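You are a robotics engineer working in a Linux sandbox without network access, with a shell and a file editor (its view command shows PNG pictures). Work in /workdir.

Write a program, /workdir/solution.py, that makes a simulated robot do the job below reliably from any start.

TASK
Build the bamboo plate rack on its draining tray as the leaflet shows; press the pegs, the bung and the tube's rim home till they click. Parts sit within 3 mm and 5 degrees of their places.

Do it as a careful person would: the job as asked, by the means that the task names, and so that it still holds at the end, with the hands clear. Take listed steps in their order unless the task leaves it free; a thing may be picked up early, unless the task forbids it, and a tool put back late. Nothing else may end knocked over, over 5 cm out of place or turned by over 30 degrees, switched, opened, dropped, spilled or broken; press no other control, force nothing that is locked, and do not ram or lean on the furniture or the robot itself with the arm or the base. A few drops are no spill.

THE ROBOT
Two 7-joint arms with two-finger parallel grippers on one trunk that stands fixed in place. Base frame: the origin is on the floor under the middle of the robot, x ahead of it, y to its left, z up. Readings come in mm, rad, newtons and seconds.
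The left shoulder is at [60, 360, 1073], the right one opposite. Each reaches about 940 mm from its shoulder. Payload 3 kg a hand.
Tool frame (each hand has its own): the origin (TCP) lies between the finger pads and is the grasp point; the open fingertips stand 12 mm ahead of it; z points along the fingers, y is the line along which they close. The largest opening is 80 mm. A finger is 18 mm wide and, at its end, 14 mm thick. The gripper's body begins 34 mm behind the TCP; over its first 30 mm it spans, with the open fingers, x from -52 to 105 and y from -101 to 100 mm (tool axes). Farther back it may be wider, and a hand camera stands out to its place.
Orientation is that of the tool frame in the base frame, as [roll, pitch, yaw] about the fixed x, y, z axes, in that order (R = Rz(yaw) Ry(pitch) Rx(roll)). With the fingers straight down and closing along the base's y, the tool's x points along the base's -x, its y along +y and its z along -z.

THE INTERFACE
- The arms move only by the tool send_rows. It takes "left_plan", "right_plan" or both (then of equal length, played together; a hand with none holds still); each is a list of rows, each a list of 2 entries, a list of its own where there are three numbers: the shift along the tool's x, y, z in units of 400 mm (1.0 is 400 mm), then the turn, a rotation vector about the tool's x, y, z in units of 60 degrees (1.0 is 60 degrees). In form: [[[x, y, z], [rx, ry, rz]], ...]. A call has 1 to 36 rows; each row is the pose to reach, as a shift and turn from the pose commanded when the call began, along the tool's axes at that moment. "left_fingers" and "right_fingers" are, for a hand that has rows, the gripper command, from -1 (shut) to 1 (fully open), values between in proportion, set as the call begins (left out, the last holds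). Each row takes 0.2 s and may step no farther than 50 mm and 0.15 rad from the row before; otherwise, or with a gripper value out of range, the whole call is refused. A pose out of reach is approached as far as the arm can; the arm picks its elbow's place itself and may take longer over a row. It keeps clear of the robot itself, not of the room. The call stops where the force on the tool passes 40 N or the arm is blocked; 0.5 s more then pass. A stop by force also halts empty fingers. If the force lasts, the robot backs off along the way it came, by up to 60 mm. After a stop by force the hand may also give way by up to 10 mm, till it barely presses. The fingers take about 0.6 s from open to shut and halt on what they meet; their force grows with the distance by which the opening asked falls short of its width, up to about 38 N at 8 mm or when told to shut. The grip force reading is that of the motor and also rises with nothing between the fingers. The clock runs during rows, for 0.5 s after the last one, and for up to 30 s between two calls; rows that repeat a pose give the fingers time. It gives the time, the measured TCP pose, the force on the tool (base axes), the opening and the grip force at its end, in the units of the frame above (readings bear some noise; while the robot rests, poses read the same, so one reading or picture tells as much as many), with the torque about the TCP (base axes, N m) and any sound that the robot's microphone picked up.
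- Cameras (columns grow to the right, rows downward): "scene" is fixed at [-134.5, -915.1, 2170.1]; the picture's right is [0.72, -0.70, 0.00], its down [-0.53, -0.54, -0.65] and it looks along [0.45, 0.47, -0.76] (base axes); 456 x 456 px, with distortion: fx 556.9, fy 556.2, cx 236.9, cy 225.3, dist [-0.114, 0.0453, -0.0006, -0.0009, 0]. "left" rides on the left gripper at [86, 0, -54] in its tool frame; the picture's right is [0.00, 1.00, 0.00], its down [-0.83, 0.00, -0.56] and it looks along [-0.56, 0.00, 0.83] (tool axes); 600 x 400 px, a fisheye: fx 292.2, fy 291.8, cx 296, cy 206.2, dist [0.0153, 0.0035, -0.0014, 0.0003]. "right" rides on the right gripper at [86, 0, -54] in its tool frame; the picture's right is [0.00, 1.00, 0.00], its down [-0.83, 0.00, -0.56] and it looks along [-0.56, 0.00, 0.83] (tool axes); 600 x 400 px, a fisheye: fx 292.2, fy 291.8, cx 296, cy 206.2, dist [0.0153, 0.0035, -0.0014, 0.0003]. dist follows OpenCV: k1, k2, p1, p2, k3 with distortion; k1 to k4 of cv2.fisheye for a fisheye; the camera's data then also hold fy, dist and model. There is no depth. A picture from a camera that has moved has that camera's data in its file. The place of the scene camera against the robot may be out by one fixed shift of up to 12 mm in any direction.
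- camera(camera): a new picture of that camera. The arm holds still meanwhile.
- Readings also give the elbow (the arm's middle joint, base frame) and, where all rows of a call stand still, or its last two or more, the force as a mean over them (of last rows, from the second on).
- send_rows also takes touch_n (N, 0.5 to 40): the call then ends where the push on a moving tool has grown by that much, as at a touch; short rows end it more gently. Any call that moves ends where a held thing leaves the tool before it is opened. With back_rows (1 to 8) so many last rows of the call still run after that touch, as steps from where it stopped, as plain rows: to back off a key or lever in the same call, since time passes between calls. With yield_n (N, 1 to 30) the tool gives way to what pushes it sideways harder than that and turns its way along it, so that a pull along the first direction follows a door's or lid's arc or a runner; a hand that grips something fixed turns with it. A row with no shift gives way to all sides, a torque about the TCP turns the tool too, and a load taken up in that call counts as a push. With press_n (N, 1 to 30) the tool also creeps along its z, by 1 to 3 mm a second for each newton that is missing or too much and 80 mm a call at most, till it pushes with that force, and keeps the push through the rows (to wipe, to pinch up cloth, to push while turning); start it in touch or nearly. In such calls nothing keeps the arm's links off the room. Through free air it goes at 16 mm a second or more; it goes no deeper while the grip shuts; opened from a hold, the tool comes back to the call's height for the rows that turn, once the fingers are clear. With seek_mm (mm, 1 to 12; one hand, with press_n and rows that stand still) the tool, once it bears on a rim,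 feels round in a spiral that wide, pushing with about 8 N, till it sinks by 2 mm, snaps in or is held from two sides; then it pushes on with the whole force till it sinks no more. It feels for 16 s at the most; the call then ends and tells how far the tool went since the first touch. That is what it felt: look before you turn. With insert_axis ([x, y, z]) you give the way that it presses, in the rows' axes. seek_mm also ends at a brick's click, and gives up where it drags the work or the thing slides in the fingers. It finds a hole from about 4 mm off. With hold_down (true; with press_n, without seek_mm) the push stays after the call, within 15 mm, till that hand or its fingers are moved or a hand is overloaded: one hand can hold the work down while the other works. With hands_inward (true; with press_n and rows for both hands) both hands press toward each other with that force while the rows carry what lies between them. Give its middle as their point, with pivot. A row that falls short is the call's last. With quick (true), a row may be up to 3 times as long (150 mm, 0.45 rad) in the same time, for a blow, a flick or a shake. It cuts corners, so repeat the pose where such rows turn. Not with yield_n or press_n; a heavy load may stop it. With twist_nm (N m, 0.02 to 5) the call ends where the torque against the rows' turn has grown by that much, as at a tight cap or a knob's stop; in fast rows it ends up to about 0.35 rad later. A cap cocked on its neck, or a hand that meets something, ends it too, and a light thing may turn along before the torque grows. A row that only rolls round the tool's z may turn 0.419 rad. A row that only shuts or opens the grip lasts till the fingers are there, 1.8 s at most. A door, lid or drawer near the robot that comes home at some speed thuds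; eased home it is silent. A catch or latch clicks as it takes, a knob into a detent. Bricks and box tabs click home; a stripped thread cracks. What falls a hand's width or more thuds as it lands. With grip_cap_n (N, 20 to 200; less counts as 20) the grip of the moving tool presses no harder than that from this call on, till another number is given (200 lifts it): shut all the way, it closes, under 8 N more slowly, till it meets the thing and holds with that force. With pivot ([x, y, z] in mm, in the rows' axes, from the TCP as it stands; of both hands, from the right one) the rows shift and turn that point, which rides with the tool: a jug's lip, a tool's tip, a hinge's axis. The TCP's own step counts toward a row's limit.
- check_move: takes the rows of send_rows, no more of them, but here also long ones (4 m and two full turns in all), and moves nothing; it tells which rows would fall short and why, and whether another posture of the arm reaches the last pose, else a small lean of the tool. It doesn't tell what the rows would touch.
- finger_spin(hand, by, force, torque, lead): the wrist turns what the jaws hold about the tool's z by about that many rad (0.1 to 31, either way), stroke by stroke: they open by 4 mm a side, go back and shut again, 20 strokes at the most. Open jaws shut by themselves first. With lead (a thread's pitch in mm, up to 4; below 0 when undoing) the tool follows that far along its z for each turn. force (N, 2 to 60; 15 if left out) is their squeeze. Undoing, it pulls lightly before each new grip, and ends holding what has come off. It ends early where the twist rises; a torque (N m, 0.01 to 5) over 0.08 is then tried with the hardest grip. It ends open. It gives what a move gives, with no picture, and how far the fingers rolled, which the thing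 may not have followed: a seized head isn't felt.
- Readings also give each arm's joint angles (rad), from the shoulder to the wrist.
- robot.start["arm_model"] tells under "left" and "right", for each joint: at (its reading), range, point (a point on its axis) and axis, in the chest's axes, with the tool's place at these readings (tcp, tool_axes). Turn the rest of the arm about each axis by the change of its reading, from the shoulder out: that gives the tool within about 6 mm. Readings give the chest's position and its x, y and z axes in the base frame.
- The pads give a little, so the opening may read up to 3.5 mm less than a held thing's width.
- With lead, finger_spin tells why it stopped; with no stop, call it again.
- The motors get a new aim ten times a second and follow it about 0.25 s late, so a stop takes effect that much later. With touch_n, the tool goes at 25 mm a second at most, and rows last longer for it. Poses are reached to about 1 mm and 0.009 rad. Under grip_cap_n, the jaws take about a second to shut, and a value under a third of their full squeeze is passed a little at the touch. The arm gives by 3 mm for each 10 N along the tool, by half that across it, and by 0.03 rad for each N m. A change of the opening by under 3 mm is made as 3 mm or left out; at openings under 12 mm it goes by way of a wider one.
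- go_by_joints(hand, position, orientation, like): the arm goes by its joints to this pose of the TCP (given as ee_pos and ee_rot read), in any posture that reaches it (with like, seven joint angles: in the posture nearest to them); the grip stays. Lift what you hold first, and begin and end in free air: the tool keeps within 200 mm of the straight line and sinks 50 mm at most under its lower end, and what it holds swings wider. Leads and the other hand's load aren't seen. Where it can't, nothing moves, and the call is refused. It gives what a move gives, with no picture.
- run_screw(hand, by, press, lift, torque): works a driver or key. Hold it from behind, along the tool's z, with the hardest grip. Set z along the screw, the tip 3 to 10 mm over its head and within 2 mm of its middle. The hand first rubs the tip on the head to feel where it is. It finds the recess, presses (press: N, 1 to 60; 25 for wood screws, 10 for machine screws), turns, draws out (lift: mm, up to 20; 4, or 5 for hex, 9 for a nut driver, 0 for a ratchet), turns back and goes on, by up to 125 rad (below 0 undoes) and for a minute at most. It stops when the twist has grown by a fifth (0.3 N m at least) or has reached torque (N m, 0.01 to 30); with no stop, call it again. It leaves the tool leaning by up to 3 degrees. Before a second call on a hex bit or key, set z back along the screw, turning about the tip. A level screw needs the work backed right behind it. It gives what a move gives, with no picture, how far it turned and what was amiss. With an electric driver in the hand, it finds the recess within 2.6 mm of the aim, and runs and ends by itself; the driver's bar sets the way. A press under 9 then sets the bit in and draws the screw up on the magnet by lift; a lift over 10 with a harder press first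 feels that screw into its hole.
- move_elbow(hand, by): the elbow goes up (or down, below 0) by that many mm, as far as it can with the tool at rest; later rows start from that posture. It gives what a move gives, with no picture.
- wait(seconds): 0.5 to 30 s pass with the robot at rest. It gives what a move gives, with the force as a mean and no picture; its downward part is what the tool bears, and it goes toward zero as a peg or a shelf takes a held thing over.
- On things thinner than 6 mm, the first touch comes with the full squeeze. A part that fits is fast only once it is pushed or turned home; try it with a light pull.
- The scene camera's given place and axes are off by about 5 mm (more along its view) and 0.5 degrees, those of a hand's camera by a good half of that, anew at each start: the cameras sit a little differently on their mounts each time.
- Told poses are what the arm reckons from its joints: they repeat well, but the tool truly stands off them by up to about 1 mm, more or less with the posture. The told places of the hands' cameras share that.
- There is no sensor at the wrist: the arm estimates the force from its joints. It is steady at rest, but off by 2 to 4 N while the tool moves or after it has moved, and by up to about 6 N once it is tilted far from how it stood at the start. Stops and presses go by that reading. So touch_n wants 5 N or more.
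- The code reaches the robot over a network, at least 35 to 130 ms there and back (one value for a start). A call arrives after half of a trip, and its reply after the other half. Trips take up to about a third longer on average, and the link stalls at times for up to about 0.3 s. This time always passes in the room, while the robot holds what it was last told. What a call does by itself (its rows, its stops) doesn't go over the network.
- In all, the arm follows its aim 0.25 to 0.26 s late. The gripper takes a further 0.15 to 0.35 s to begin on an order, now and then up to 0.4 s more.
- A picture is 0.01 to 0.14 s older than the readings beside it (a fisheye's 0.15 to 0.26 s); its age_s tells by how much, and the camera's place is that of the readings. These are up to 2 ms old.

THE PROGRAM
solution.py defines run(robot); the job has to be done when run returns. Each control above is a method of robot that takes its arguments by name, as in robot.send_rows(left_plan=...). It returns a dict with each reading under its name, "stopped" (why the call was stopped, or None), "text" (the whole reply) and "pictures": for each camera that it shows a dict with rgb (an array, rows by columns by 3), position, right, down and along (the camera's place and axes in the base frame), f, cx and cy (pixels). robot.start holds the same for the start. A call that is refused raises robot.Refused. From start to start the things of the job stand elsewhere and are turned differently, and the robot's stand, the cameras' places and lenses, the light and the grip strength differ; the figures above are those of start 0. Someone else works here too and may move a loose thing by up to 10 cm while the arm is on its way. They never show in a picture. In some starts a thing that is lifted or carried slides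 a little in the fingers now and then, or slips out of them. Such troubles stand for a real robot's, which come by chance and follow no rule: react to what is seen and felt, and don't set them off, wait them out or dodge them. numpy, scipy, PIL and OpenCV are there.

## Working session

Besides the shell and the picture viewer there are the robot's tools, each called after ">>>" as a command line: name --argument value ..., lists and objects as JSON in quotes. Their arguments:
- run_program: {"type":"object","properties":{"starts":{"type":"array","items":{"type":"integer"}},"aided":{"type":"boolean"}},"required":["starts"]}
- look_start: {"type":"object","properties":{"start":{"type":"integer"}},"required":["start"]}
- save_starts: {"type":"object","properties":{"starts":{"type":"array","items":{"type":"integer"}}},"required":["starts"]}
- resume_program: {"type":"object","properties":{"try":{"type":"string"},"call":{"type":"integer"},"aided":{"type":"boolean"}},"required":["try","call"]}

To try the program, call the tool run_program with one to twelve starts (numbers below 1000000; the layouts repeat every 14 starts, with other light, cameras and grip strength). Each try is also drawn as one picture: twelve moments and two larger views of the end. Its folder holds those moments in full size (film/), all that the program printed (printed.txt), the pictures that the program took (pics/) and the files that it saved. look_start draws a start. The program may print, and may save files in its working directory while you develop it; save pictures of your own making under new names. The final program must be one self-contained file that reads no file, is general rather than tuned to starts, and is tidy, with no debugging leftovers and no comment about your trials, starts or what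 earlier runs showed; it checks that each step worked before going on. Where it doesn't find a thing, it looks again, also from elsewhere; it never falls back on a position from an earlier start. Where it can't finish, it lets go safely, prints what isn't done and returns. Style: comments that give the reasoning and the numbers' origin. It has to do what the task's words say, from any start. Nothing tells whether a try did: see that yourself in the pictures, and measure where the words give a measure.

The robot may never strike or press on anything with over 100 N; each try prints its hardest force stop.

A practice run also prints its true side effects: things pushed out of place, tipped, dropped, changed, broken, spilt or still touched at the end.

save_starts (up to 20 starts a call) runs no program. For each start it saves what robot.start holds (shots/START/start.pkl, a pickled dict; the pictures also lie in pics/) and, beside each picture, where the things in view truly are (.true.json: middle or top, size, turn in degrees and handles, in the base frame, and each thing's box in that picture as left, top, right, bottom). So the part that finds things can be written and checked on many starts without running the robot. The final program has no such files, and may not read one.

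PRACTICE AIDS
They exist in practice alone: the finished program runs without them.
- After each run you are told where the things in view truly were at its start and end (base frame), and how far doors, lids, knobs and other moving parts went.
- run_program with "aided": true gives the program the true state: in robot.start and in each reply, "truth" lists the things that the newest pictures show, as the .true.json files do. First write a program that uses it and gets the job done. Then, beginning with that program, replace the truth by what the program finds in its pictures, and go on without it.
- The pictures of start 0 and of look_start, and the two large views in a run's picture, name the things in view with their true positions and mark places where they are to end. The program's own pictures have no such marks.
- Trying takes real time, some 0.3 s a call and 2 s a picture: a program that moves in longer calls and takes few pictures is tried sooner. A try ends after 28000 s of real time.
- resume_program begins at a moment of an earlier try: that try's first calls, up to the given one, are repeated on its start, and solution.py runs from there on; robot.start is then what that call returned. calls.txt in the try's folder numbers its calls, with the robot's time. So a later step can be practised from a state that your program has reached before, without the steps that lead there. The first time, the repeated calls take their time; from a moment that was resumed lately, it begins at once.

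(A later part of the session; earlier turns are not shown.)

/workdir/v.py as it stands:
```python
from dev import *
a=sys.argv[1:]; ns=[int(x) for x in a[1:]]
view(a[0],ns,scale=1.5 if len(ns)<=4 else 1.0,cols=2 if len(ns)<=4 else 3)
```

```bash
cd /workdir && ./lg 027_start11 200 | grep -v "^ view\|TOUCH" | grep -n "" | sed -n '1,60p' | cut -c1-200; ./lg 027_start11 200 | grep -v "^ view\|TOUCH" | grep -A32 -m1 "^TROUBLE"
```

```text
1:search tray (0.73 0.91)
2:search tube (0.76 0.22 0.45 0.15 0.14 0.06)
3:search holder (0.99 0.11 0.09 0.04 0.06 0.14)
4:search rail (0.98 0.92 0.25 0.37 0.23 0.19)
5:search rail (0.92 0.25 0.37 0.23 0.19 0.00)
6:search foot (0.99 0.84 0.02 0.08 0.00)
7:search foot (0.84 0.02 0.08 0.00)
8:search bung (1.00 0.00 0.00 0.00 0.00 0.00)
9:search rim (0.94 0.00 0.21 0.00 0.07)
10:search sieve (0.83 0.00)
11:surveyed all pic29
12:plan bung right 0.00 [-0.01 0. 0. ] [-5.92 -0. 0. ] [0. 0. 21.5] [649.11 -12.14 753. ] [0. 0. 1.] True
13: fits bung ((0.99 42.27))
14:refit bung True ([-0.72 0.83 -0. ] [0. -0. -0.]) pic31
15:gripped 20.40 ([0.01 -0.19 0.2 ] [-0.21 -0.11 -0.03])
16: fits tray ((0.99 150.10))
17:refit tray True ([0.46 -1.04 0. ] [0. -0. 0.04]) pic37
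18: fits bung ((0.79 31.16))
19:held bung 0.79 ([1.05 1.99 1.02] [0.07 -0.11 -0. ]) pic37
20:sight bung ([-0.3 0.33 -0.02] [0.02 -0.01 -0. ]) ([-0.16 0.1 -0. ] [-0. -0. -0.02]) (0.81 31.25) (0.95 151.13) pic37
21:sight bung ([0.95 0.02 0.03] [0.03 -0.02 -0. ]) ([0.5 -0.13 -0. ] [-0. -0. 0.01]) (0.76 32.34) (0.82 124.89) pic40
22:tap bung 2.21 [0. 0.] [-0.27 -0.05]
23:pressed bung 15 1.71 0
24:pressed bung 24 1.44 0
25:pressed bung 34 0.98 0
26:tap bung 7.62 [-0.55 0.51] [-1. 0.59]
27:tap bung 6.34 [0.09 -1.06] [0.77 -0.35]
28:tap bung 5.91 [0.79 1.03] [1.11 0.89]
29:tap bung 7.51 [-1.48 -0.26] [-1.87 -0.32]
30:tap bung 5.94 [1.41 -0.9 ] [1.67 -0.05]
31: fits tray ((1.00 150.71))
32:refit tray True ([0.11 -0.05 0. ] [0. -0. 0.14]) pic58
33: fits bung ((0.93 31.94))
34:held bung 0.93 ([1.47 1.46 1.21] [0.07 -0.13 -0. ]) pic58
35:sight bung ([0.01 0.25 -0.02] [0.03 -0.01 -0. ]) ([-0.12 0.07 -0. ] [-0. -0. -0.]) (0.92 32.58) (0.95 153.73) pic58
36:sight bung ([0.79 -0.02 0.05] [0.05 -0.05 -0. ]) ([0.54 -0.17 -0. ] [-0. -0. 0.09]) (0.85 33.11) (0.86 122.82) pic61
37:tap bung 5.24 [0. 0.] [0.58 -0.25]
38:tap bung 5.34 [-0.55 0.51] [-0.12 -0.25]
39:tap bung 1.44 [0.09 -1.06] [-0.61 -1.77]
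40:pressed bung 15 1.27 0
41:pressed bung 24 0.96 0
42:pressed bung 34 0.81 0
43:tap bung 7.15 [0.79 1.03] [0.94 1.24]
44:tap bung 7.35 [-1.48 -0.26] [-0.96 0.17]
45:tap bung 5.96 [1.41 -0.9 ] [2.5 -0.39]
46:tap bung 7.23 [-0.48 1.77] [-0.26 1.22]
47:tap bung 7.76 [-0.92 -1.76] [0.1 -1.69]
48:tap bung 5.56 [1.99 0.73] [2.56 -0.29]
49:tap bung 7.54 [-2.08 0.86] [-1.7 0.85]
50: fits tray ((0.99 148.87))
51:refit tray True ([-1.11 -0.59 0. ] [0. -0. 0.22]) pic87
52: fits bung ((0.95 32.59))
53:held bung 0.95 ([1.52 1.89 1.03] [0.06 -0.12 -0. ]) pic87
54:sight bung ([-0.03 0.25 -0.03] [0. 0.01 -0. ]) ([-0.12 0.02 -0. ] [-0. -0. 0.04]) (0.88 33.47) (0.96 150.89) pic87
55:sight bung ([0.57 -0.29 0.05] [0.02 -0.07 -0. ]) ([0.56 -0.2 -0. ] [-0. -0. 0.03]) (0.85 31.40) (0.87 123.33) pic90
56:tap bung 1.15 [0. 0.] [0.75 0.22]
57:pressed bung 15 1.24 0
58:pressed bung 24 1.16 0
59:pressed bung 34 1.06 0
60:tap bung 7.43 [-0.55 0.51] [-0.14 0.55]
TROUBLE the bung does not go in
 fits bung ((0.91 27.46))
held bung 0.91 ([0.08 0.64 -1.3 ] [0.01 0.02 0. ]) pic191
down bung -0.20 ([-0.05 -0.33 -0.2 ] [-0.29 -0.09 -0.11])
round view pic198
round view pic200
round view pic202
round view pic204
 fits tray ((0.96 684.58))
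refit tray True ([-4.25 -2.68 0. ] [-0. -0. -0.12]) pic204
 fits foot ((1.00 333.39))
refit foot True ([-0.24 1.19 -0. ] [-0. 0. 0.04]) pic204
 trace bung 0.90 [700.1 79.84 749.94] [-0.26 -0.09 0.96]
 fits bung ((0.98 84.40) (0.97 85.82))
 fits bung ((0.49 80.83) (0.87 82.26) (1.00 85.59))
found bung ((bung True)) [699.41 79.61 756.87] [0.08 -0.02 -1. ] pic204
plan bung left 6.09 [-148.5 -30.11 0. ] [60. 43. 0.] [2.94 -0.66 7. ] [620. 280. 750.51] [0.98 -0.22 -0. ] False
 fits bung ((0.58 47.57) (0.60 48.42))
refit bung True ([0.3 1.63 -0.01] [-0. 0. 0.]) pic209
gripped 19.60 ([0.69 0.24 -0.73] [-0.15 -0.03 0.09])
 fits bung ((0.20 34.18))
held bung 0.20 ([0.26 0.01 -0.84] [0.01 0.02 -0. ]) pic215
down bung 0.17 ([3.89 -1.36 1.7 ] [-2.66 -11.7 0.07])
plan bung right 1.76 [60. -30. -0.] [210. 48. 0.] [5.87 -1.32 19. ] [620. 280. 750.] [0. -0. 1.] False
 fits bung ((0.92 46.82))
refit bung True ([0.37 1.63 -1.83] [-0.02 0. -0. ]) pic223
gripped 19.60 ([-0.15 -0.18 0.1 ] [0.13 -0.08 0.06])
 fits bung ((1.00 23.00))
held bung 1.00 ([-0.21 -1.82 -0.19] [-0. -0.01 0.02]) pic229
down bung -6.05 ([-0.15 0.23 -4.89] [-2.75 -11.59 0.06])
plan bung left 0.00 [-137.25 -0. 0. ] [-140.65 -0. 0. ] [0. 0. 21.5] [659.97 -6.91 753. ] [0. 0. 1.] True
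 fits bung ((0.12 42.05) (0.69 43.20))
refit bung True ([-4.9 2.86 -0. ] [0. -0. -0.19]) pic238
```

```bash
cd /workdir && for r in runs/02[5-7]*; do echo $r; grep -B1 "^pressed bung\|^pressed rim" $r/log.txt | grep -v "^--" | sed 's/stopped in row/row/; s/ ([a-z]* hand)//; s/  */ /g' | cut -c1-150 | paste - - | sed 's/send [lr] //; s/q3=[-0-9.]* //' | head -9; done
```

```text
runs/025_start2
 #42 t100.5 n12 {'touch_n': 15} p[ 707.9 -188.8 769.5] F[-0.5 -0.2 -0.7] gap20.3 row 8: TOUCH	pressed bung 15 2.21 0
 #43 t103.4 n17 {'touch_n': 24} p[ 708.3 -188.5 769.2] F[-0.9 -0.7 1.4] gap20.3 row 12: TOUCH	pressed bung 24 1.91 0
 #44 t107.4 n20 {'touch_n': 34} p[ 710.9 -188.4 767.2] F[ 0. -1.1 3. ] gap20.3 heard: snap | row 17: TOUCH	pressed bung 34 -0.08 1
runs/026_start2
 #43 t102.5 n14 {'touch_n': 15} p[ 708.3 -190.2 768.5] F[-0.3 0.2 -0.6] gap20.6 heard: snap | row 9: TOUCH	pressed bung 15 -2.42 1
 #461 t898.7 n12 {'touch_n': 15} p[ 796.4 -192. 864.3] F[1.5 0.3 1.3] gap58.6 row 10: TOUCH	pressed rim 15 1.68 0
 #462 t902.6 n16 {'touch_n': 24} p[ 797.3 -191.7 862.3] F[1.6 0.2 1.7] gap58.4 heard: snap | row 16: TOUCH	pressed rim 24 -0.29 1
runs/026_start9
 #47 t118.0 n14 {'touch_n': 15} p[777.5 86.6 770.3] F[-0.9 -2. 3.3] gap20.6 row 14: TOUCH	pressed bung 15 -0.78 0
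 #48 t121.7 n15 {'touch_n': 24} p[777.2 86.7 768.8] F[-0.2 -0.5 1.5] gap20.6 heard: snap | row 15: TOUCH	pressed bung 24 -2.27 1
 #408 t855.5 n11 {'touch_n': 15} p[690.7 72.2 866. ] F[-0.5 -1.1 2.4] gap57.8 row 11: TOUCH	pressed rim 15 1.18 0
 #409 t859.0 n16 {'touch_n': 24} p[691. 72.4 865. ] F[-0.5 0.6 4.7] gap57.8 heard: snap | row 15: TOUCH	pressed rim 24 0.18 1
runs/027_start0
 #42 t99.1 n13 {'touch_n': 15} p[ 693.4 -199.4 766.6] F[-0.2 0.2 1.7] gap20.6 row 8: TOUCH	pressed bung 15 2.07 0
 #43 t102.2 n17 {'touch_n': 24} p[ 693.3 -199.4 765. ] F[-1.3 0. 2.3] gap20.5 heard: snap | row 13: TOUCH	pressed bung 24 0.48 1
 #445 t917.8 n12 {'touch_n': 15} p[ 776.5 -229.2 862.2] F[2.2 0.9 2.9] gap58.9 heard: snap | row 11: TOUCH	pressed rim 15 0.13 1
runs/027_start10
 #42 t103.9 n12 {'touch_n': 15} p[ 763.5 -130.1 768.8] F[ 0.8 -2.7 1.4] gap20.6 row 8: TOUCH	pressed bung 15 2.08 0
 #43 t107.1 n17 {'touch_n': 24} p[ 763.7 -130. 767.4] F[ 1.4 -1.3 0.4] gap20.6 heard: snap | row 13: TOUCH	pressed bung 24 0.68 1
runs/027_start11
 #43 t107.3 n12 {'touch_n': 15} p[647.8 -12.6 766. ] F[ 1.1 -0.5 4. ] gap20.7 row 11: TOUCH	pressed bung 15 1.71 0
 #44 t110.3 n16 {'touch_n': 24} p[647.8 -12.9 765.7] F[ 0.8 -1.9 4. ] gap20.7 row 12: TOUCH	pressed bung 24 1.44 0
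 #45 t114.2 n20 {'touch_n': 34} p[649.6 -12.8 765.2] F[ 0.4 -1.3 7.6] gap20.7 row 16: TOUCH	pressed bung 34 0.98 0
 #68 t155.1 n12 {'touch_n': 15} p[647. -14.2 765.5] F[ 0.6 -1.1 2.3] gap20.7 row 9: TOUCH	pressed bung 15 1.27 0
 #69 t158.3 n16 {'touch_n': 24} p[647.9 -14.2 765.2] F[ 0.2 -1.1 6.2] gap20.7 row 13: TOUCH	pressed bung 24 0.96 0
 #70 t162.7 n20 {'touch_n': 34} p[649.9 -13.2 765. ] F[-2.9 -2.4 6. ] gap20.7 row 19: TOUCH	pressed bung 34 0.81 0
 #93 t203.0 n11 {'touch_n': 15} p[649.4 -12.9 765.5] F[ 2. -1.2 4.3] gap20.7 row 8: TOUCH	pressed bung 15 1.24 0
 #94 t206.2 n16 {'touch_n': 24} p[649. -13.1 765.4] F[ 0.3 -0.9 4.4] gap20.7 row 13: TOUCH	pressed bung 24 1.16 0
 #95 t210.3 n20 {'touch_n': 34} p[651.6 -12. 765.3] F[-1.3 -0.5 5.6] gap20.7 row 17: TOUCH	pressed bung 34 1.06 0
runs/027_start5
 #44 t108.7 n13 {'touch_n': 15} p[635.3 -71.6 767.2] F[-0.2 0. 0.5] gap20.5 row 8: TOUCH	pressed bung 15 2.80 0
 #45 t111.9 n17 {'touch_n': 24} p[635.3 -71.7 765.9] F[ 0.4 -0.5 -1.4] gap20.5 heard: snap | row 13: TOUCH	pressed bung 24 1.49 1
 #662 t1363.7 n12 {'touch_n': 15} p[720.5 -79.4 863.6] F[0.8 0.4 3.6] gap59.0 row 9: TOUCH	pressed rim 15 1.72 0
 #663 t1367.3 n16 {'touch_n': 24} p[722.1 -79. 862.5] F[0.8 0.2 4.9] gap58.8 heard: snap | row 15: TOUCH	pressed rim 24 0.63 1
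runs/027_start6
 #59 t152.1 n13 {'touch_n': 15} p[848.5 75.9 769.8] F[ 1. -1.5 1.9] gap20.7 row 10: TOUCH	pressed bung 15 2.98 0
 #60 t155.8 n17 {'touch_n': 24} p[848.3 75.6 768.1] F[ 0.1 -3.3 -0.2] gap20.7 heard: snap | row 15: TOUCH	pressed bung 24 1.28 1
 #444 t985.8 n12 {'touch_n': 15} p[826.3 165.1 867.6] F[-1.3 -0.3 0.1] gap58.3 row 10: TOUCH	pressed rim 15 1.68 0
 #445 t989.9 n16 {'touch_n': 24} p[826.4 165.3 864.6] F[-1.9 0.2 2.9] gap58.1 heard: snap | row 16: TOUCH	pressed rim 24 -1.31 1
runs/027_start7
 #50 t111.7 n13 {'touch_n': 15} p[ 760.9 -231.1 767.4] F[-0.5 -1.4 2.9] gap20.4 row 9: TOUCH	pressed bung 15 2.69 0
 #51 t114.9 n17 {'touch_n': 24} p[ 761.2 -231.3 767.2] F[-1.6 -1. 4.6] gap20.4 row 13: TOUCH	pressed bung 24 2.49 0
 #52 t119.1 n20 {'touch_n': 34} p[ 764.2 -230.7 765.5] F[-3.8 -2.5 5.9] gap20.6 heard: snap | row 18: TOUCH	pressed bung 34 0.80 1
 #800 t1617.2 n12 {'touch_n': 15} p[ 845. -213. 866.8] F[ 1.6 -1.1 2. ] gap58.4 row 12: TOUCH	pressed rim 15 1.62 0
 #801 t1621.1 n16 {'touch_n': 24} p[ 846.1 -213.2 865.3] F[ 0.5 -0.9 2. ] gap58.4 heard: snap | row 16: TOUCH	pressed rim 24 0.12 1
```

```bash
cd /workdir && ./lg 027_start5 170 | grep -v "^ view\|TOUCH" | grep -B14 -A45 "pic333" | grep -v "^ fits tray" | sed -n '1,75p'; ./py v.py 027_start5 333 341 369
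```

```text
refit tray True ([-0.07 0.44 0. ] [0. -0. -0.01]) pic315
 fits peg ((1.00 18.33))
held peg 1.00 ([1.83 -0.07 -0.38] [0.17 -0.19 0. ]) pic315
sight peg ([0.1 -0.05 -0.01] [0.1 0.01 0. ]) ([-0.05 -0.04 0. ] [0. -0. 0.06]) (1.00 18.33) (0.97 120.08) pic315
sight peg ([-0.4 -0.13 -0.05] [0.26 0.01 0. ]) ([-0.12 -0.04 0. ] [-0. -0. 0.01]) (1.00 31.82) (0.97 98.96) pic318
tap peg 11.58 [-5.96 0.69] [-5.39 -0.16]
tap peg 5.09 [0. 0.] [0.13 0.38]
pressed peg 15 -0.71 1
PEG 1 1 True
plan peg right 0.06 [159.18 20. 0. ] [158.34 20. 0. ] [0. 0. 64.35] [676.89 154.7 803.25] [0. -0. 1.] True
 fits holder ((1.00 330.40))
refit holder True ([0.36 -0.69 -0. ] [0. 0. -0.04]) pic327
gripped 12.00 ([-0.01 0.42 0.37] [-0. 0.11 -0.06])
refit tray True ([0.14 0.09 0. ] [0. -0. 0.07]) pic333
 fits peg ((0.54 32.33))
held peg 0.54 ([-0.06 -2.11 -0.28] [-0.16 0.01 -0. ]) pic333
sight peg ([1.65 -0.75 -0.02] [0.14 0.14 -0. ]) ([-0.25 0.05 -0. ] [-0. -0. -0.05]) (0.53 34.66) (0.85 155.02) pic333
sight peg ([1.09 0.08 -0.01] [-0.07 0.04 0. ]) ([0.25 -0.21 0. ] [0. -0. -0.08]) (0.48 15.03) (0.91 139.50) pic336
tap peg 21.60 [5.96 -0.7 ] [6.05 -1.02]
refit tray True ([-1.13 0.19 0. ] [0. -0. 0.05]) pic341
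 fits peg ((0.49 33.95))
held peg 0.49 ([-0.96 -1.47 -0.03] [-0.07 0.1 0. ]) pic341
sight peg ([-0.18 -0.14 -0. ] [-0.02 -0.02 0. ]) ([-0.18 0.65 -0. ] [-0. -0. 0.02]) (0.44 34.10) (0.83 183.03) pic341
sight peg ([0.12 0.32 -0. ] [0.1 0.06 0. ]) ([-0.22 -0.41 -0. ] [-0. -0. -0.07]) (0.67 15.46) (0.84 163.88) pic344
tap peg 9.79 [5.96 -0.7 ] [6.03 -0.29]
tap peg 11.80 [0. 0.] [0.56 -0.15]
tap peg 11.90 [-0.55 0.51] [-0.22 1.44]
tap peg 12.00 [0.09 -1.06] [-0.03 -0.69]
tap peg 12.01 [0.79 1.03] [0.7 0.87]
tap peg 12.20 [-1.48 -0.26] [-1.6 -0.31]
tap peg 11.80 [1.41 -0.9 ] [2.01 -0.52]
tap peg 11.90 [-0.48 1.77] [-0.15 2.41]
tap peg 12.11 [-0.92 -1.76] [-1.02 -1.17]
tap peg 11.90 [1.99 0.73] [2.15 0.54]
tap peg 12.00 [-2.08 0.86] [-1.45 0.94]
refit tray True ([-0.59 0.38 0. ] [0. -0. -0.06]) pic369
 fits peg ((0.30 33.44))
held peg 0.30 ([-0.01 -1.5 -0.57] [-0.01 0.04 -0. ]) pic369
sight peg ([-0.31 -0.67 -0. ] [-0.01 -0. -0. ]) ([0.12 0.37 -0. ] [-0. -0. -0.05]) (0.41 36.68) (0.83 152.87) pic369
sight peg ([0.81 0.75 -0.02] [0.07 0.2 0. ]) ([-0.1 -0.4 -0. ] [-0. -0. -0.04]) (0.68 15.00) (0.84 159.55) pic372
tap peg 11.61 [5.96 -0.72] [6.37 -0.48]
tap peg 12.00 [0. 0.] [0.5 -0.06]
tap peg 11.99 [-0.55 0.51] [-0.37 0.89]
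tap peg 11.90 [0.09 -1.06] [0.17 -0.73]
tap peg 11.99 [0.79 1.03] [1.17 1.53]
tap peg 11.70 [-1.48 -0.26] [-1.63 0.07]
tap peg 11.79 [1.41 -0.9 ] [1.44 -1.01]
tap peg 12.20 [-0.48 1.77] [-0.2 1.94]
tap peg 12.19 [-0.92 -1.76] [-0.9 -1.09]
tap peg 11.89 [1.99 0.73] [0.97 0.68]
tap peg 12.09 [-2.08 0.86] [-2.49 0.63]
tap peg 12.19 [1. -2.15] [0.51 -1.37]
tap peg 11.99 [0.75 2.37] [0.45 2.35]
tap peg 12.00 [-2.25 -1.3 ] [-1.75 -1.69]
tap peg 11.59 [2.64 -0.59] [2.97 0.36]
tap peg 11.99 [-1.61 2.3 ] [-2.03 2.16]
tap peg 11.80 [-0.38 -2.88] [-0.18 -3.02]
refit tray True ([0.1 0.58 -0. ] [-0. -0. -0.01]) pic409
 fits peg ((0.27 33.71))
```

View /workdir/tmp/a.png

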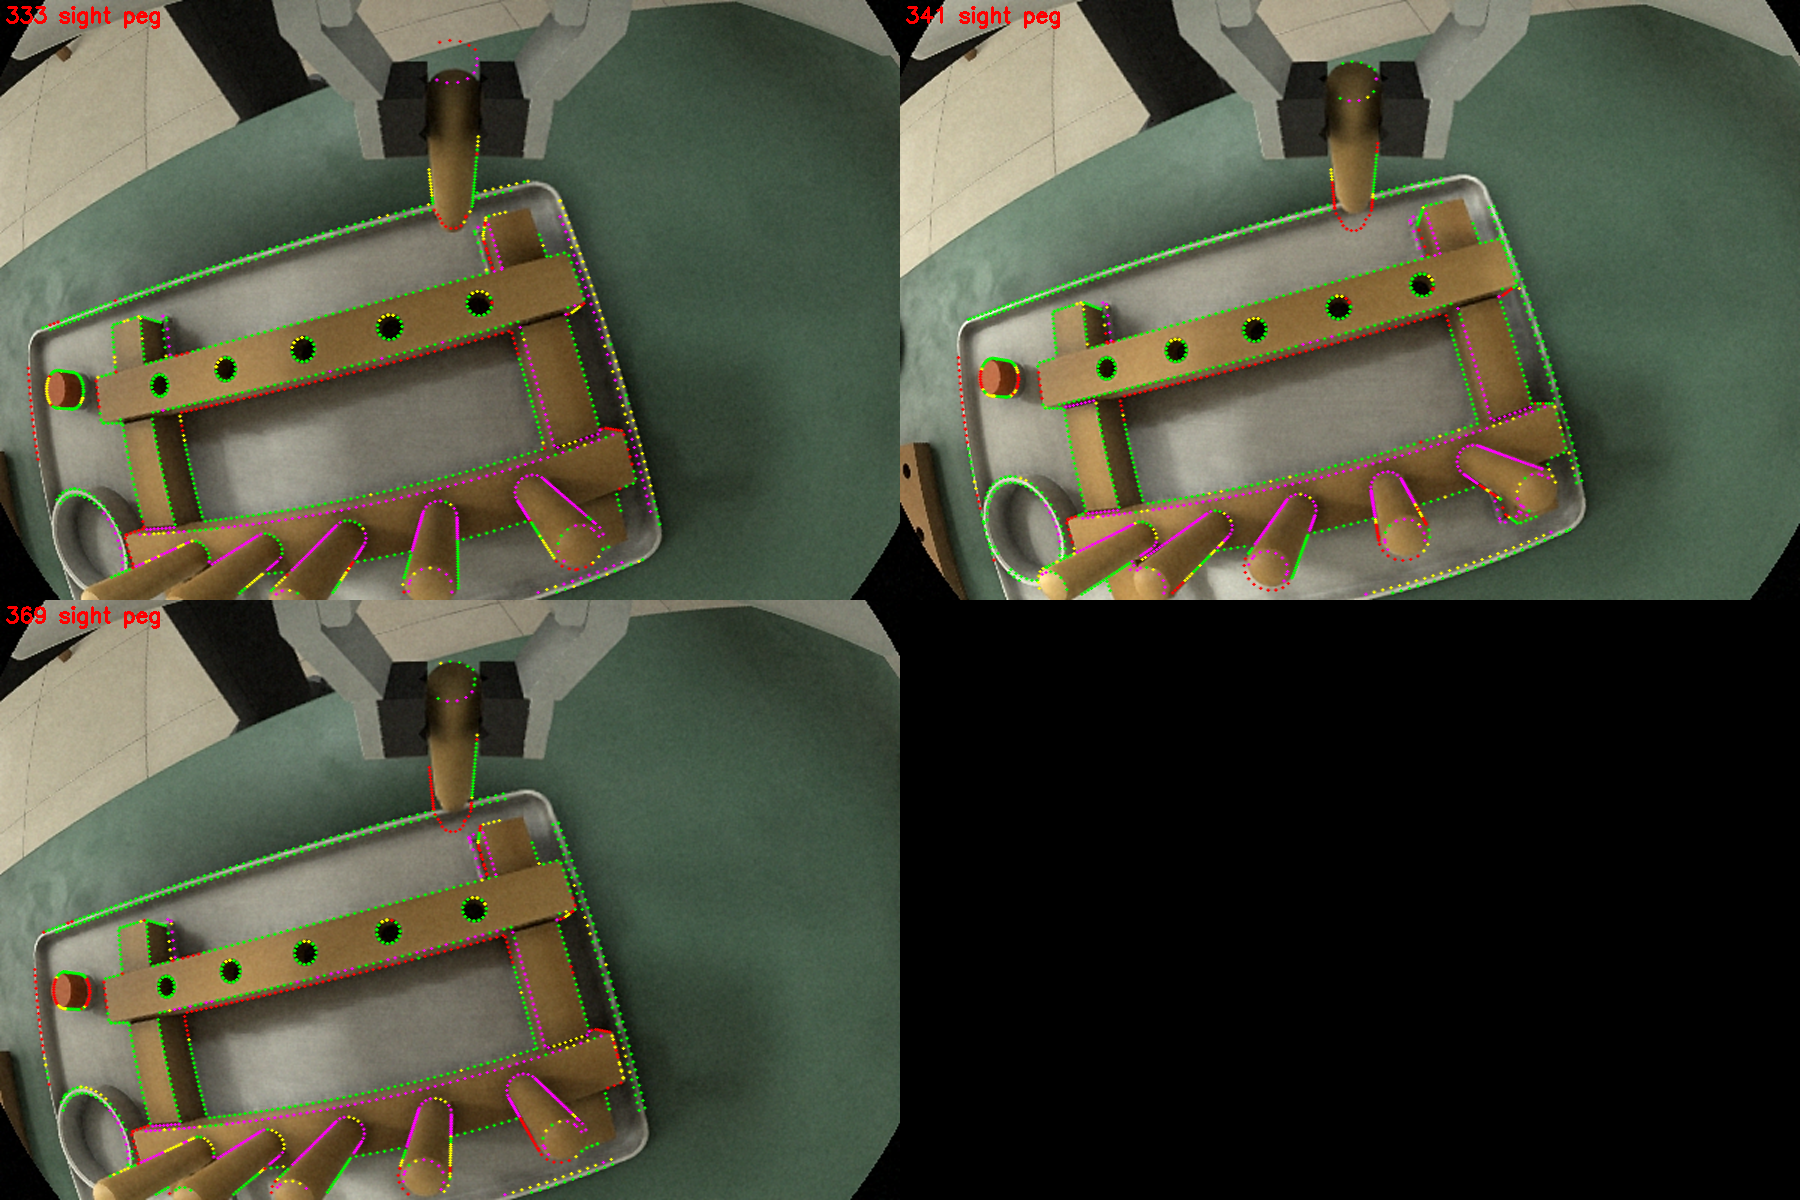

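```bash
cd /workdir && ./st 027_start7 | sed 's/{[^}]*pic/{pic/g' | tr '|' '\n' | cut -c1-220; ./lg 027_start7 170 | grep -v "^ view\|TOUCH\|^ fits" | awk '/^plan peg/{buf="";n=0} {buf=buf"\n"$0} /^tap peg/{n++} /^PEG/{if(n>12)print buf}' | grep -v "^tap peg 1[12]" | head -50
```

```text
027_start7 buR 8.5 7.3 8.0 8.0 3.0 !34 
 foL 0.1 (1.4 0.89) 
 foR 6.1 0.5 (0.9 0.88) 
 raL 12.3 12.2 6.2 12.6 11.8 9.1 12.0 12.5 12.2 12.3 12.7 12.3 12.3 12.0 12.1 11.7 11.9 11.9 12.6 12.2 12.3 11.8 12.9 12.6 12.4 12.5 12.1 12.0 12.2 11.8 11.9 12.4 11.7 11.7 11.5 11.4 11.4 11.4 11.3 6.2 11.9 11.7 9.1 11.5
 raL 11.1 11.3 11.8 11.8 11.6 6.9 11.4 10.9 11.2 11.6 11.7 11.7 11.5 11.1 11.1 11.8 12.1 11.5 11.8 11.2 12.2 11.3 11.6 11.7 11.2 11.7 10.8 11.2 12.3 11.0 11.8 6.9 11.1 11.1 11.5 11.2 11.7 11.6 11.5 11.5 11.5 11.3 9.7 11.
 raR 4.0 (0.9 0.93) 
 raL 0.2 (0.7 0.89) 
 peR 12.2 -0.7 
 peR 11.7 4.6 !15 
 peR 12.0 5.6 !15 
 peR 11.9 11.4 11.6 11.4 5.5 !15 
 peR 12.1 10.2 10.6 11.7 10.8 11.4 10.8 11.7 10.3 10.2 11.2 11.3 11.3 10.4 9.8 11.4 11.1 11.2 11.2 6.3 !15 
 peR 12.0 7.5 !15 
 peR 12.0 10.4 10.5 11.5 10.7 11.4 11.6 11.5 10.7 10.5 11.5 10.7 11.4 11.5 10.5 11.5 10.9 11.4 11.5 -0.7 
 peR 12.1 4.6 !15 
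 peR 12.3 6.1 !15 
 peR 12.1 9.9 10.6 5.2 !15 
 peR 11.8 5.1 !15 
 peR 11.9 4.9 !15 
 siR 1.7 0.5 poke1.20 
 tuR 0.5 (1.0 0.48) 
 riR 6.9 1.8 !24

plan peg right 0.79 [159.44 20. 0. ] [131.65 20. 0.01] [0. 0. 64.35] [815.45 -56.89 803.25] [-0. -0. 1.] True
refit holder True ([-0.14 0.39 -0. ] [-0. 0. 0.04]) pic504
gripped 12.40 ([0.95 0.18 -0.24] [-0.3 -0.06 0.26])
refit tray True ([-0.06 -0.26 0. ] [-0. -0. -0.13]) pic510
held peg 1.00 ([0.16 0.56 -0.01] [0.03 -0. -0. ]) pic510
sight peg ([0.29 -0. -0.01] [-0.01 0.07 -0. ]) ([0.08 0.53 0. ] [-0. 0. 0.07]) (1.00 22.74) (0.96 168.50) pic510
sight peg ([0.47 -0.33 -0. ] [0.08 -0.13 0. ]) ([0.05 0.04 0. ] [0. 0. 0.07]) (0.94 9.66) (0.96 166.79) pic513
tap peg 10.20 [0. 0.] [1.04 0.25]
tap peg 10.61 [-0.55 0.51] [-0.28 0.61]
tap peg 10.80 [0.79 1.03] [1.31 1.06]
tap peg 10.80 [1.41 -0.9 ] [2. -0.34]
refit tray True ([-0.11 0.03 0. ] [-0. -0. -0.08]) pic530
held peg 0.95 ([-0.13 0.23 0.11] [-0.02 0.01 -0. ]) pic530
sight peg ([0.31 0. -0. ] [-0.04 0.01 0. ]) ([0.37 0.43 -0. ] [-0. 0. 0.12]) (0.95 20.84) (0.97 174.53) pic530
sight peg ([0.28 -0.02 0. ] [-0.03 -0.06 0. ]) ([-0.13 0.1 -0. ] [-0. 0. -0.02]) (0.94 10.05) (0.96 167.74) pic533
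tap peg 10.31 [0. 0.] [0.72 0.36]
tap peg 10.20 [-0.55 0.51] [0.32 0.32]
tap peg 10.41 [1.41 -0.9 ] [0.88 -0.41]
tap peg 9.80 [-0.48 1.77] [-0.19 0.61]
refit tray True ([-0.42 -0.36 0. ] [-0. -0. -0.01]) pic558
held peg 0.95 ([-0.17 -0.09 0.12] [-0.03 -0.02 0. ]) pic558
sight peg ([0.15 0.02 0. ] [-0.08 -0.02 -0. ]) ([0.13 0.14 -0. ] [-0. 0. 0.15]) (0.95 19.20) (0.97 172.66) pic558
sight peg ([0.35 0.31 0. ] [-0.09 -0.06 0. ]) ([-0.02 0.27 -0. ] [-0. 0. -0.01]) (0.94 9.64) (0.95 170.74) pic561
tap peg 6.29 [0. 0.] [0.24 -0.53]
pressed peg 15 1.89 1
PEG 2 2 True

plan peg right 0.00 [9.6 0. 0. ] [11.45 0.01 -0.01] [0. 0. 62.] [727.37 -1.29 803.25] [-0. -0. 1.] True
refit holder True ([0.31 0.14 -0. ] [-0. -0. -0.11]) pic589
gripped 12.40 ([-0.21 -0.11 -0. ] [0.09 0.11 -0.11])
refit tray True ([0.18 0.55 0. ] [-0. -0. 0.06]) pic595
held peg 0.87 ([0.44 -1.14 -0.03] [-0.02 -0.13 0. ]) pic595
sight peg ([0.03 0.01 -0. ] [0.12 -0.02 0. ]) ([-0.02 0.51 -0. ] [-0. -0. 0.23]) (0.91 21.14) (0.94 218.34) pic595
sight peg ([-0.42 -0.32 -0.02] [-0.18 -0.07 -0. ]) ([-0.08 -0.12 -0. ] [-0. -0. 0.06]) (0.97 27.75) (0.89 160.95) pic598
tap peg 10.39 [0. 0.] [0.73 0.27]
tap peg 10.49 [-0.55 0.51] [-0.04 0.9 ]
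tap peg 10.69 [0.79 1.03] [1.09 0.78]
refit tray True ([-0.28 -0.18 0. ] [-0. -0. -0.08]) pic615
held peg 0.88 ([-0.1 -1.22 0.2 ] [-0.05 0.04 0. ]) pic615
sight peg ([-0.05 -0.05 0. ] [0.06 0.01 0. ]) ([0.25 0.44 -0. ] [-0. -0. 0.01]) (0.89 22.11) (0.95 253.55) pic615
sight peg ([0.02 0.17 -0.01] [-0.04 -0.01 0. ]) ([0.13 -0.1 -0. ] [-0. -0. 0.05]) (0.96 25.98) (0.87 161.86) pic618
tap peg 10.70 [0. 0.] [0.94 -0.47]
tap peg 10.50 [-0.55 0.51] [-0.46 0.62]
tap peg 10.70 [0.79 1.03] [0.37 1.06]
tap peg 10.50 [-0.48 1.77] [0.46 1.02]
tap peg 10.91 [1.99 0.73] [1.46 0.82]
refit tray True ([-0.08 -0.07 0. ] [0. -0. 0.04]) pic643
held peg 0.90 ([-0.4 -1.18 0.5 ] [-0.03 0.17 0. ]) pic643
sight peg ([-0.21 -0.03 0. ] [0.06 0.05 0. ]) ([-0.12 0.51 -0. ] [-0. -0. 0.05]) (0.89 22.16) (0.93 249.37) pic643
```

```bash
cd /workdir && grep -n -B12 -A32 "seek_mm" old/src4/f_job.py | sed -n 1,120p; cat runs/027_start7/calls.txt | sed -n 510,522p
```

```text
235-            if seek > 2:
236-                self.rise(arm, 10)
237-            self.travel(arm, hover)
238-            self.sight(arm, part, seat)
239-            if part.kind in BARS:
240-                self.go(arm, arm.line(arm.aim, tool_at(entry + 30, askew=1.5), step=12))
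241-            self.go(arm, arm.line(arm.aim, tool_at(entry + 2.5), step=10), settle=1)
242-            note("ready", miss_of(arm.tool, tool_at(0)))
243-            self.feel(arm, arm.line(arm.aim, tool_at(0 if part.kind == "sieve" else -2.5), step=1.1), touch_n=7)
244-            note("lowered", part.kind, height(), miss_of(part.pose, tool_at(0) @ part.local))
245-            inside_at = entry - 2.2 if part.kind in PRESSED else 1.6
246-            if height() > inside_at:
247:                self.feel(arm, [arm.aim], settle=3, seek_mm=seek, press_n=9, insert_axis=list(-arm.tool[2, :3]))
248-                note("sought", part.kind, height(), miss_of(part.pose, tool_at(0) @ part.local))
249-            if height() < inside_at:
250-                return height()
251-        self.rise(arm, 15)
252-        raise Trouble(f"the {part.kind} does not go in")
253-
254-    def put(self, arm, part, seat):
255-        """Set the held part into its seat or on the table, and let go; tells whether it clicked."""
256-        scene, clicks = [thing for thing in self.scene if thing is not part], self.link.clicks
257-        _, roll, turn = (values[0] for values in
258-                         rate_puts(arm, part.kind, release_pose(seat), inverse(part.local)[None], scene))
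259-        tool = seat.pose @ roll @ turn @ inverse(part.local)
260-        if seat.parent is None:
261-            self.travel(arm, raised(tool, 8))
262-            self.feel(arm, arm.line(arm.aim, raised(tool, -4), step=1.5), touch_n=6)
263-        else:
264-            height = self.insert(arm, part, seat, roll @ turn)
265-            for force in (15, 24, 34) if part.kind in PRESSED else ():
266-                if force > 15 and (self.link.clicks > clicks or height < 1.2 and part.kind == "peg"):
267-                    break
268-                # The arm gives by 0.3 mm a newton, and the stop comes a quarter of a second late.
269-                before = arm.tool[2, 3]
270-                self.feel(arm, arm.line(arm.aim, raised(arm.aim, -height - 0.6 * force - 3), step=1.2), touch_n=force)
271-                height += arm.tool[2, 3] - before
272-                note("pressed", part.kind, force, height, self.link.clicks - clicks)
273-        part.attach(seat.parent)
274-        part.pose = seat.pose @ turn
275-        arm.set_fingers(GRIPS[part.kind].opening)
276-        self.rise(arm, LOOK_HEIGHT)
277-        return self.link.clicks > clicks
278-
279-    def pull_tray(self, seat):
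510 1072.0 s camera
511 1073.9 s send_rows
512 1075.8 s send_rows
513 1075.9 s camera
514 1077.6 s send_rows
515 1079.5 s send_rows
516 1080.8 s send_rows
517 1083.1 s send_rows
518 1084.4 s send_rows
519 1086.9 s send_rows
520 1088.0 s send_rows
521 1090.1 s send_rows
522 1091.3 s send_rows
```

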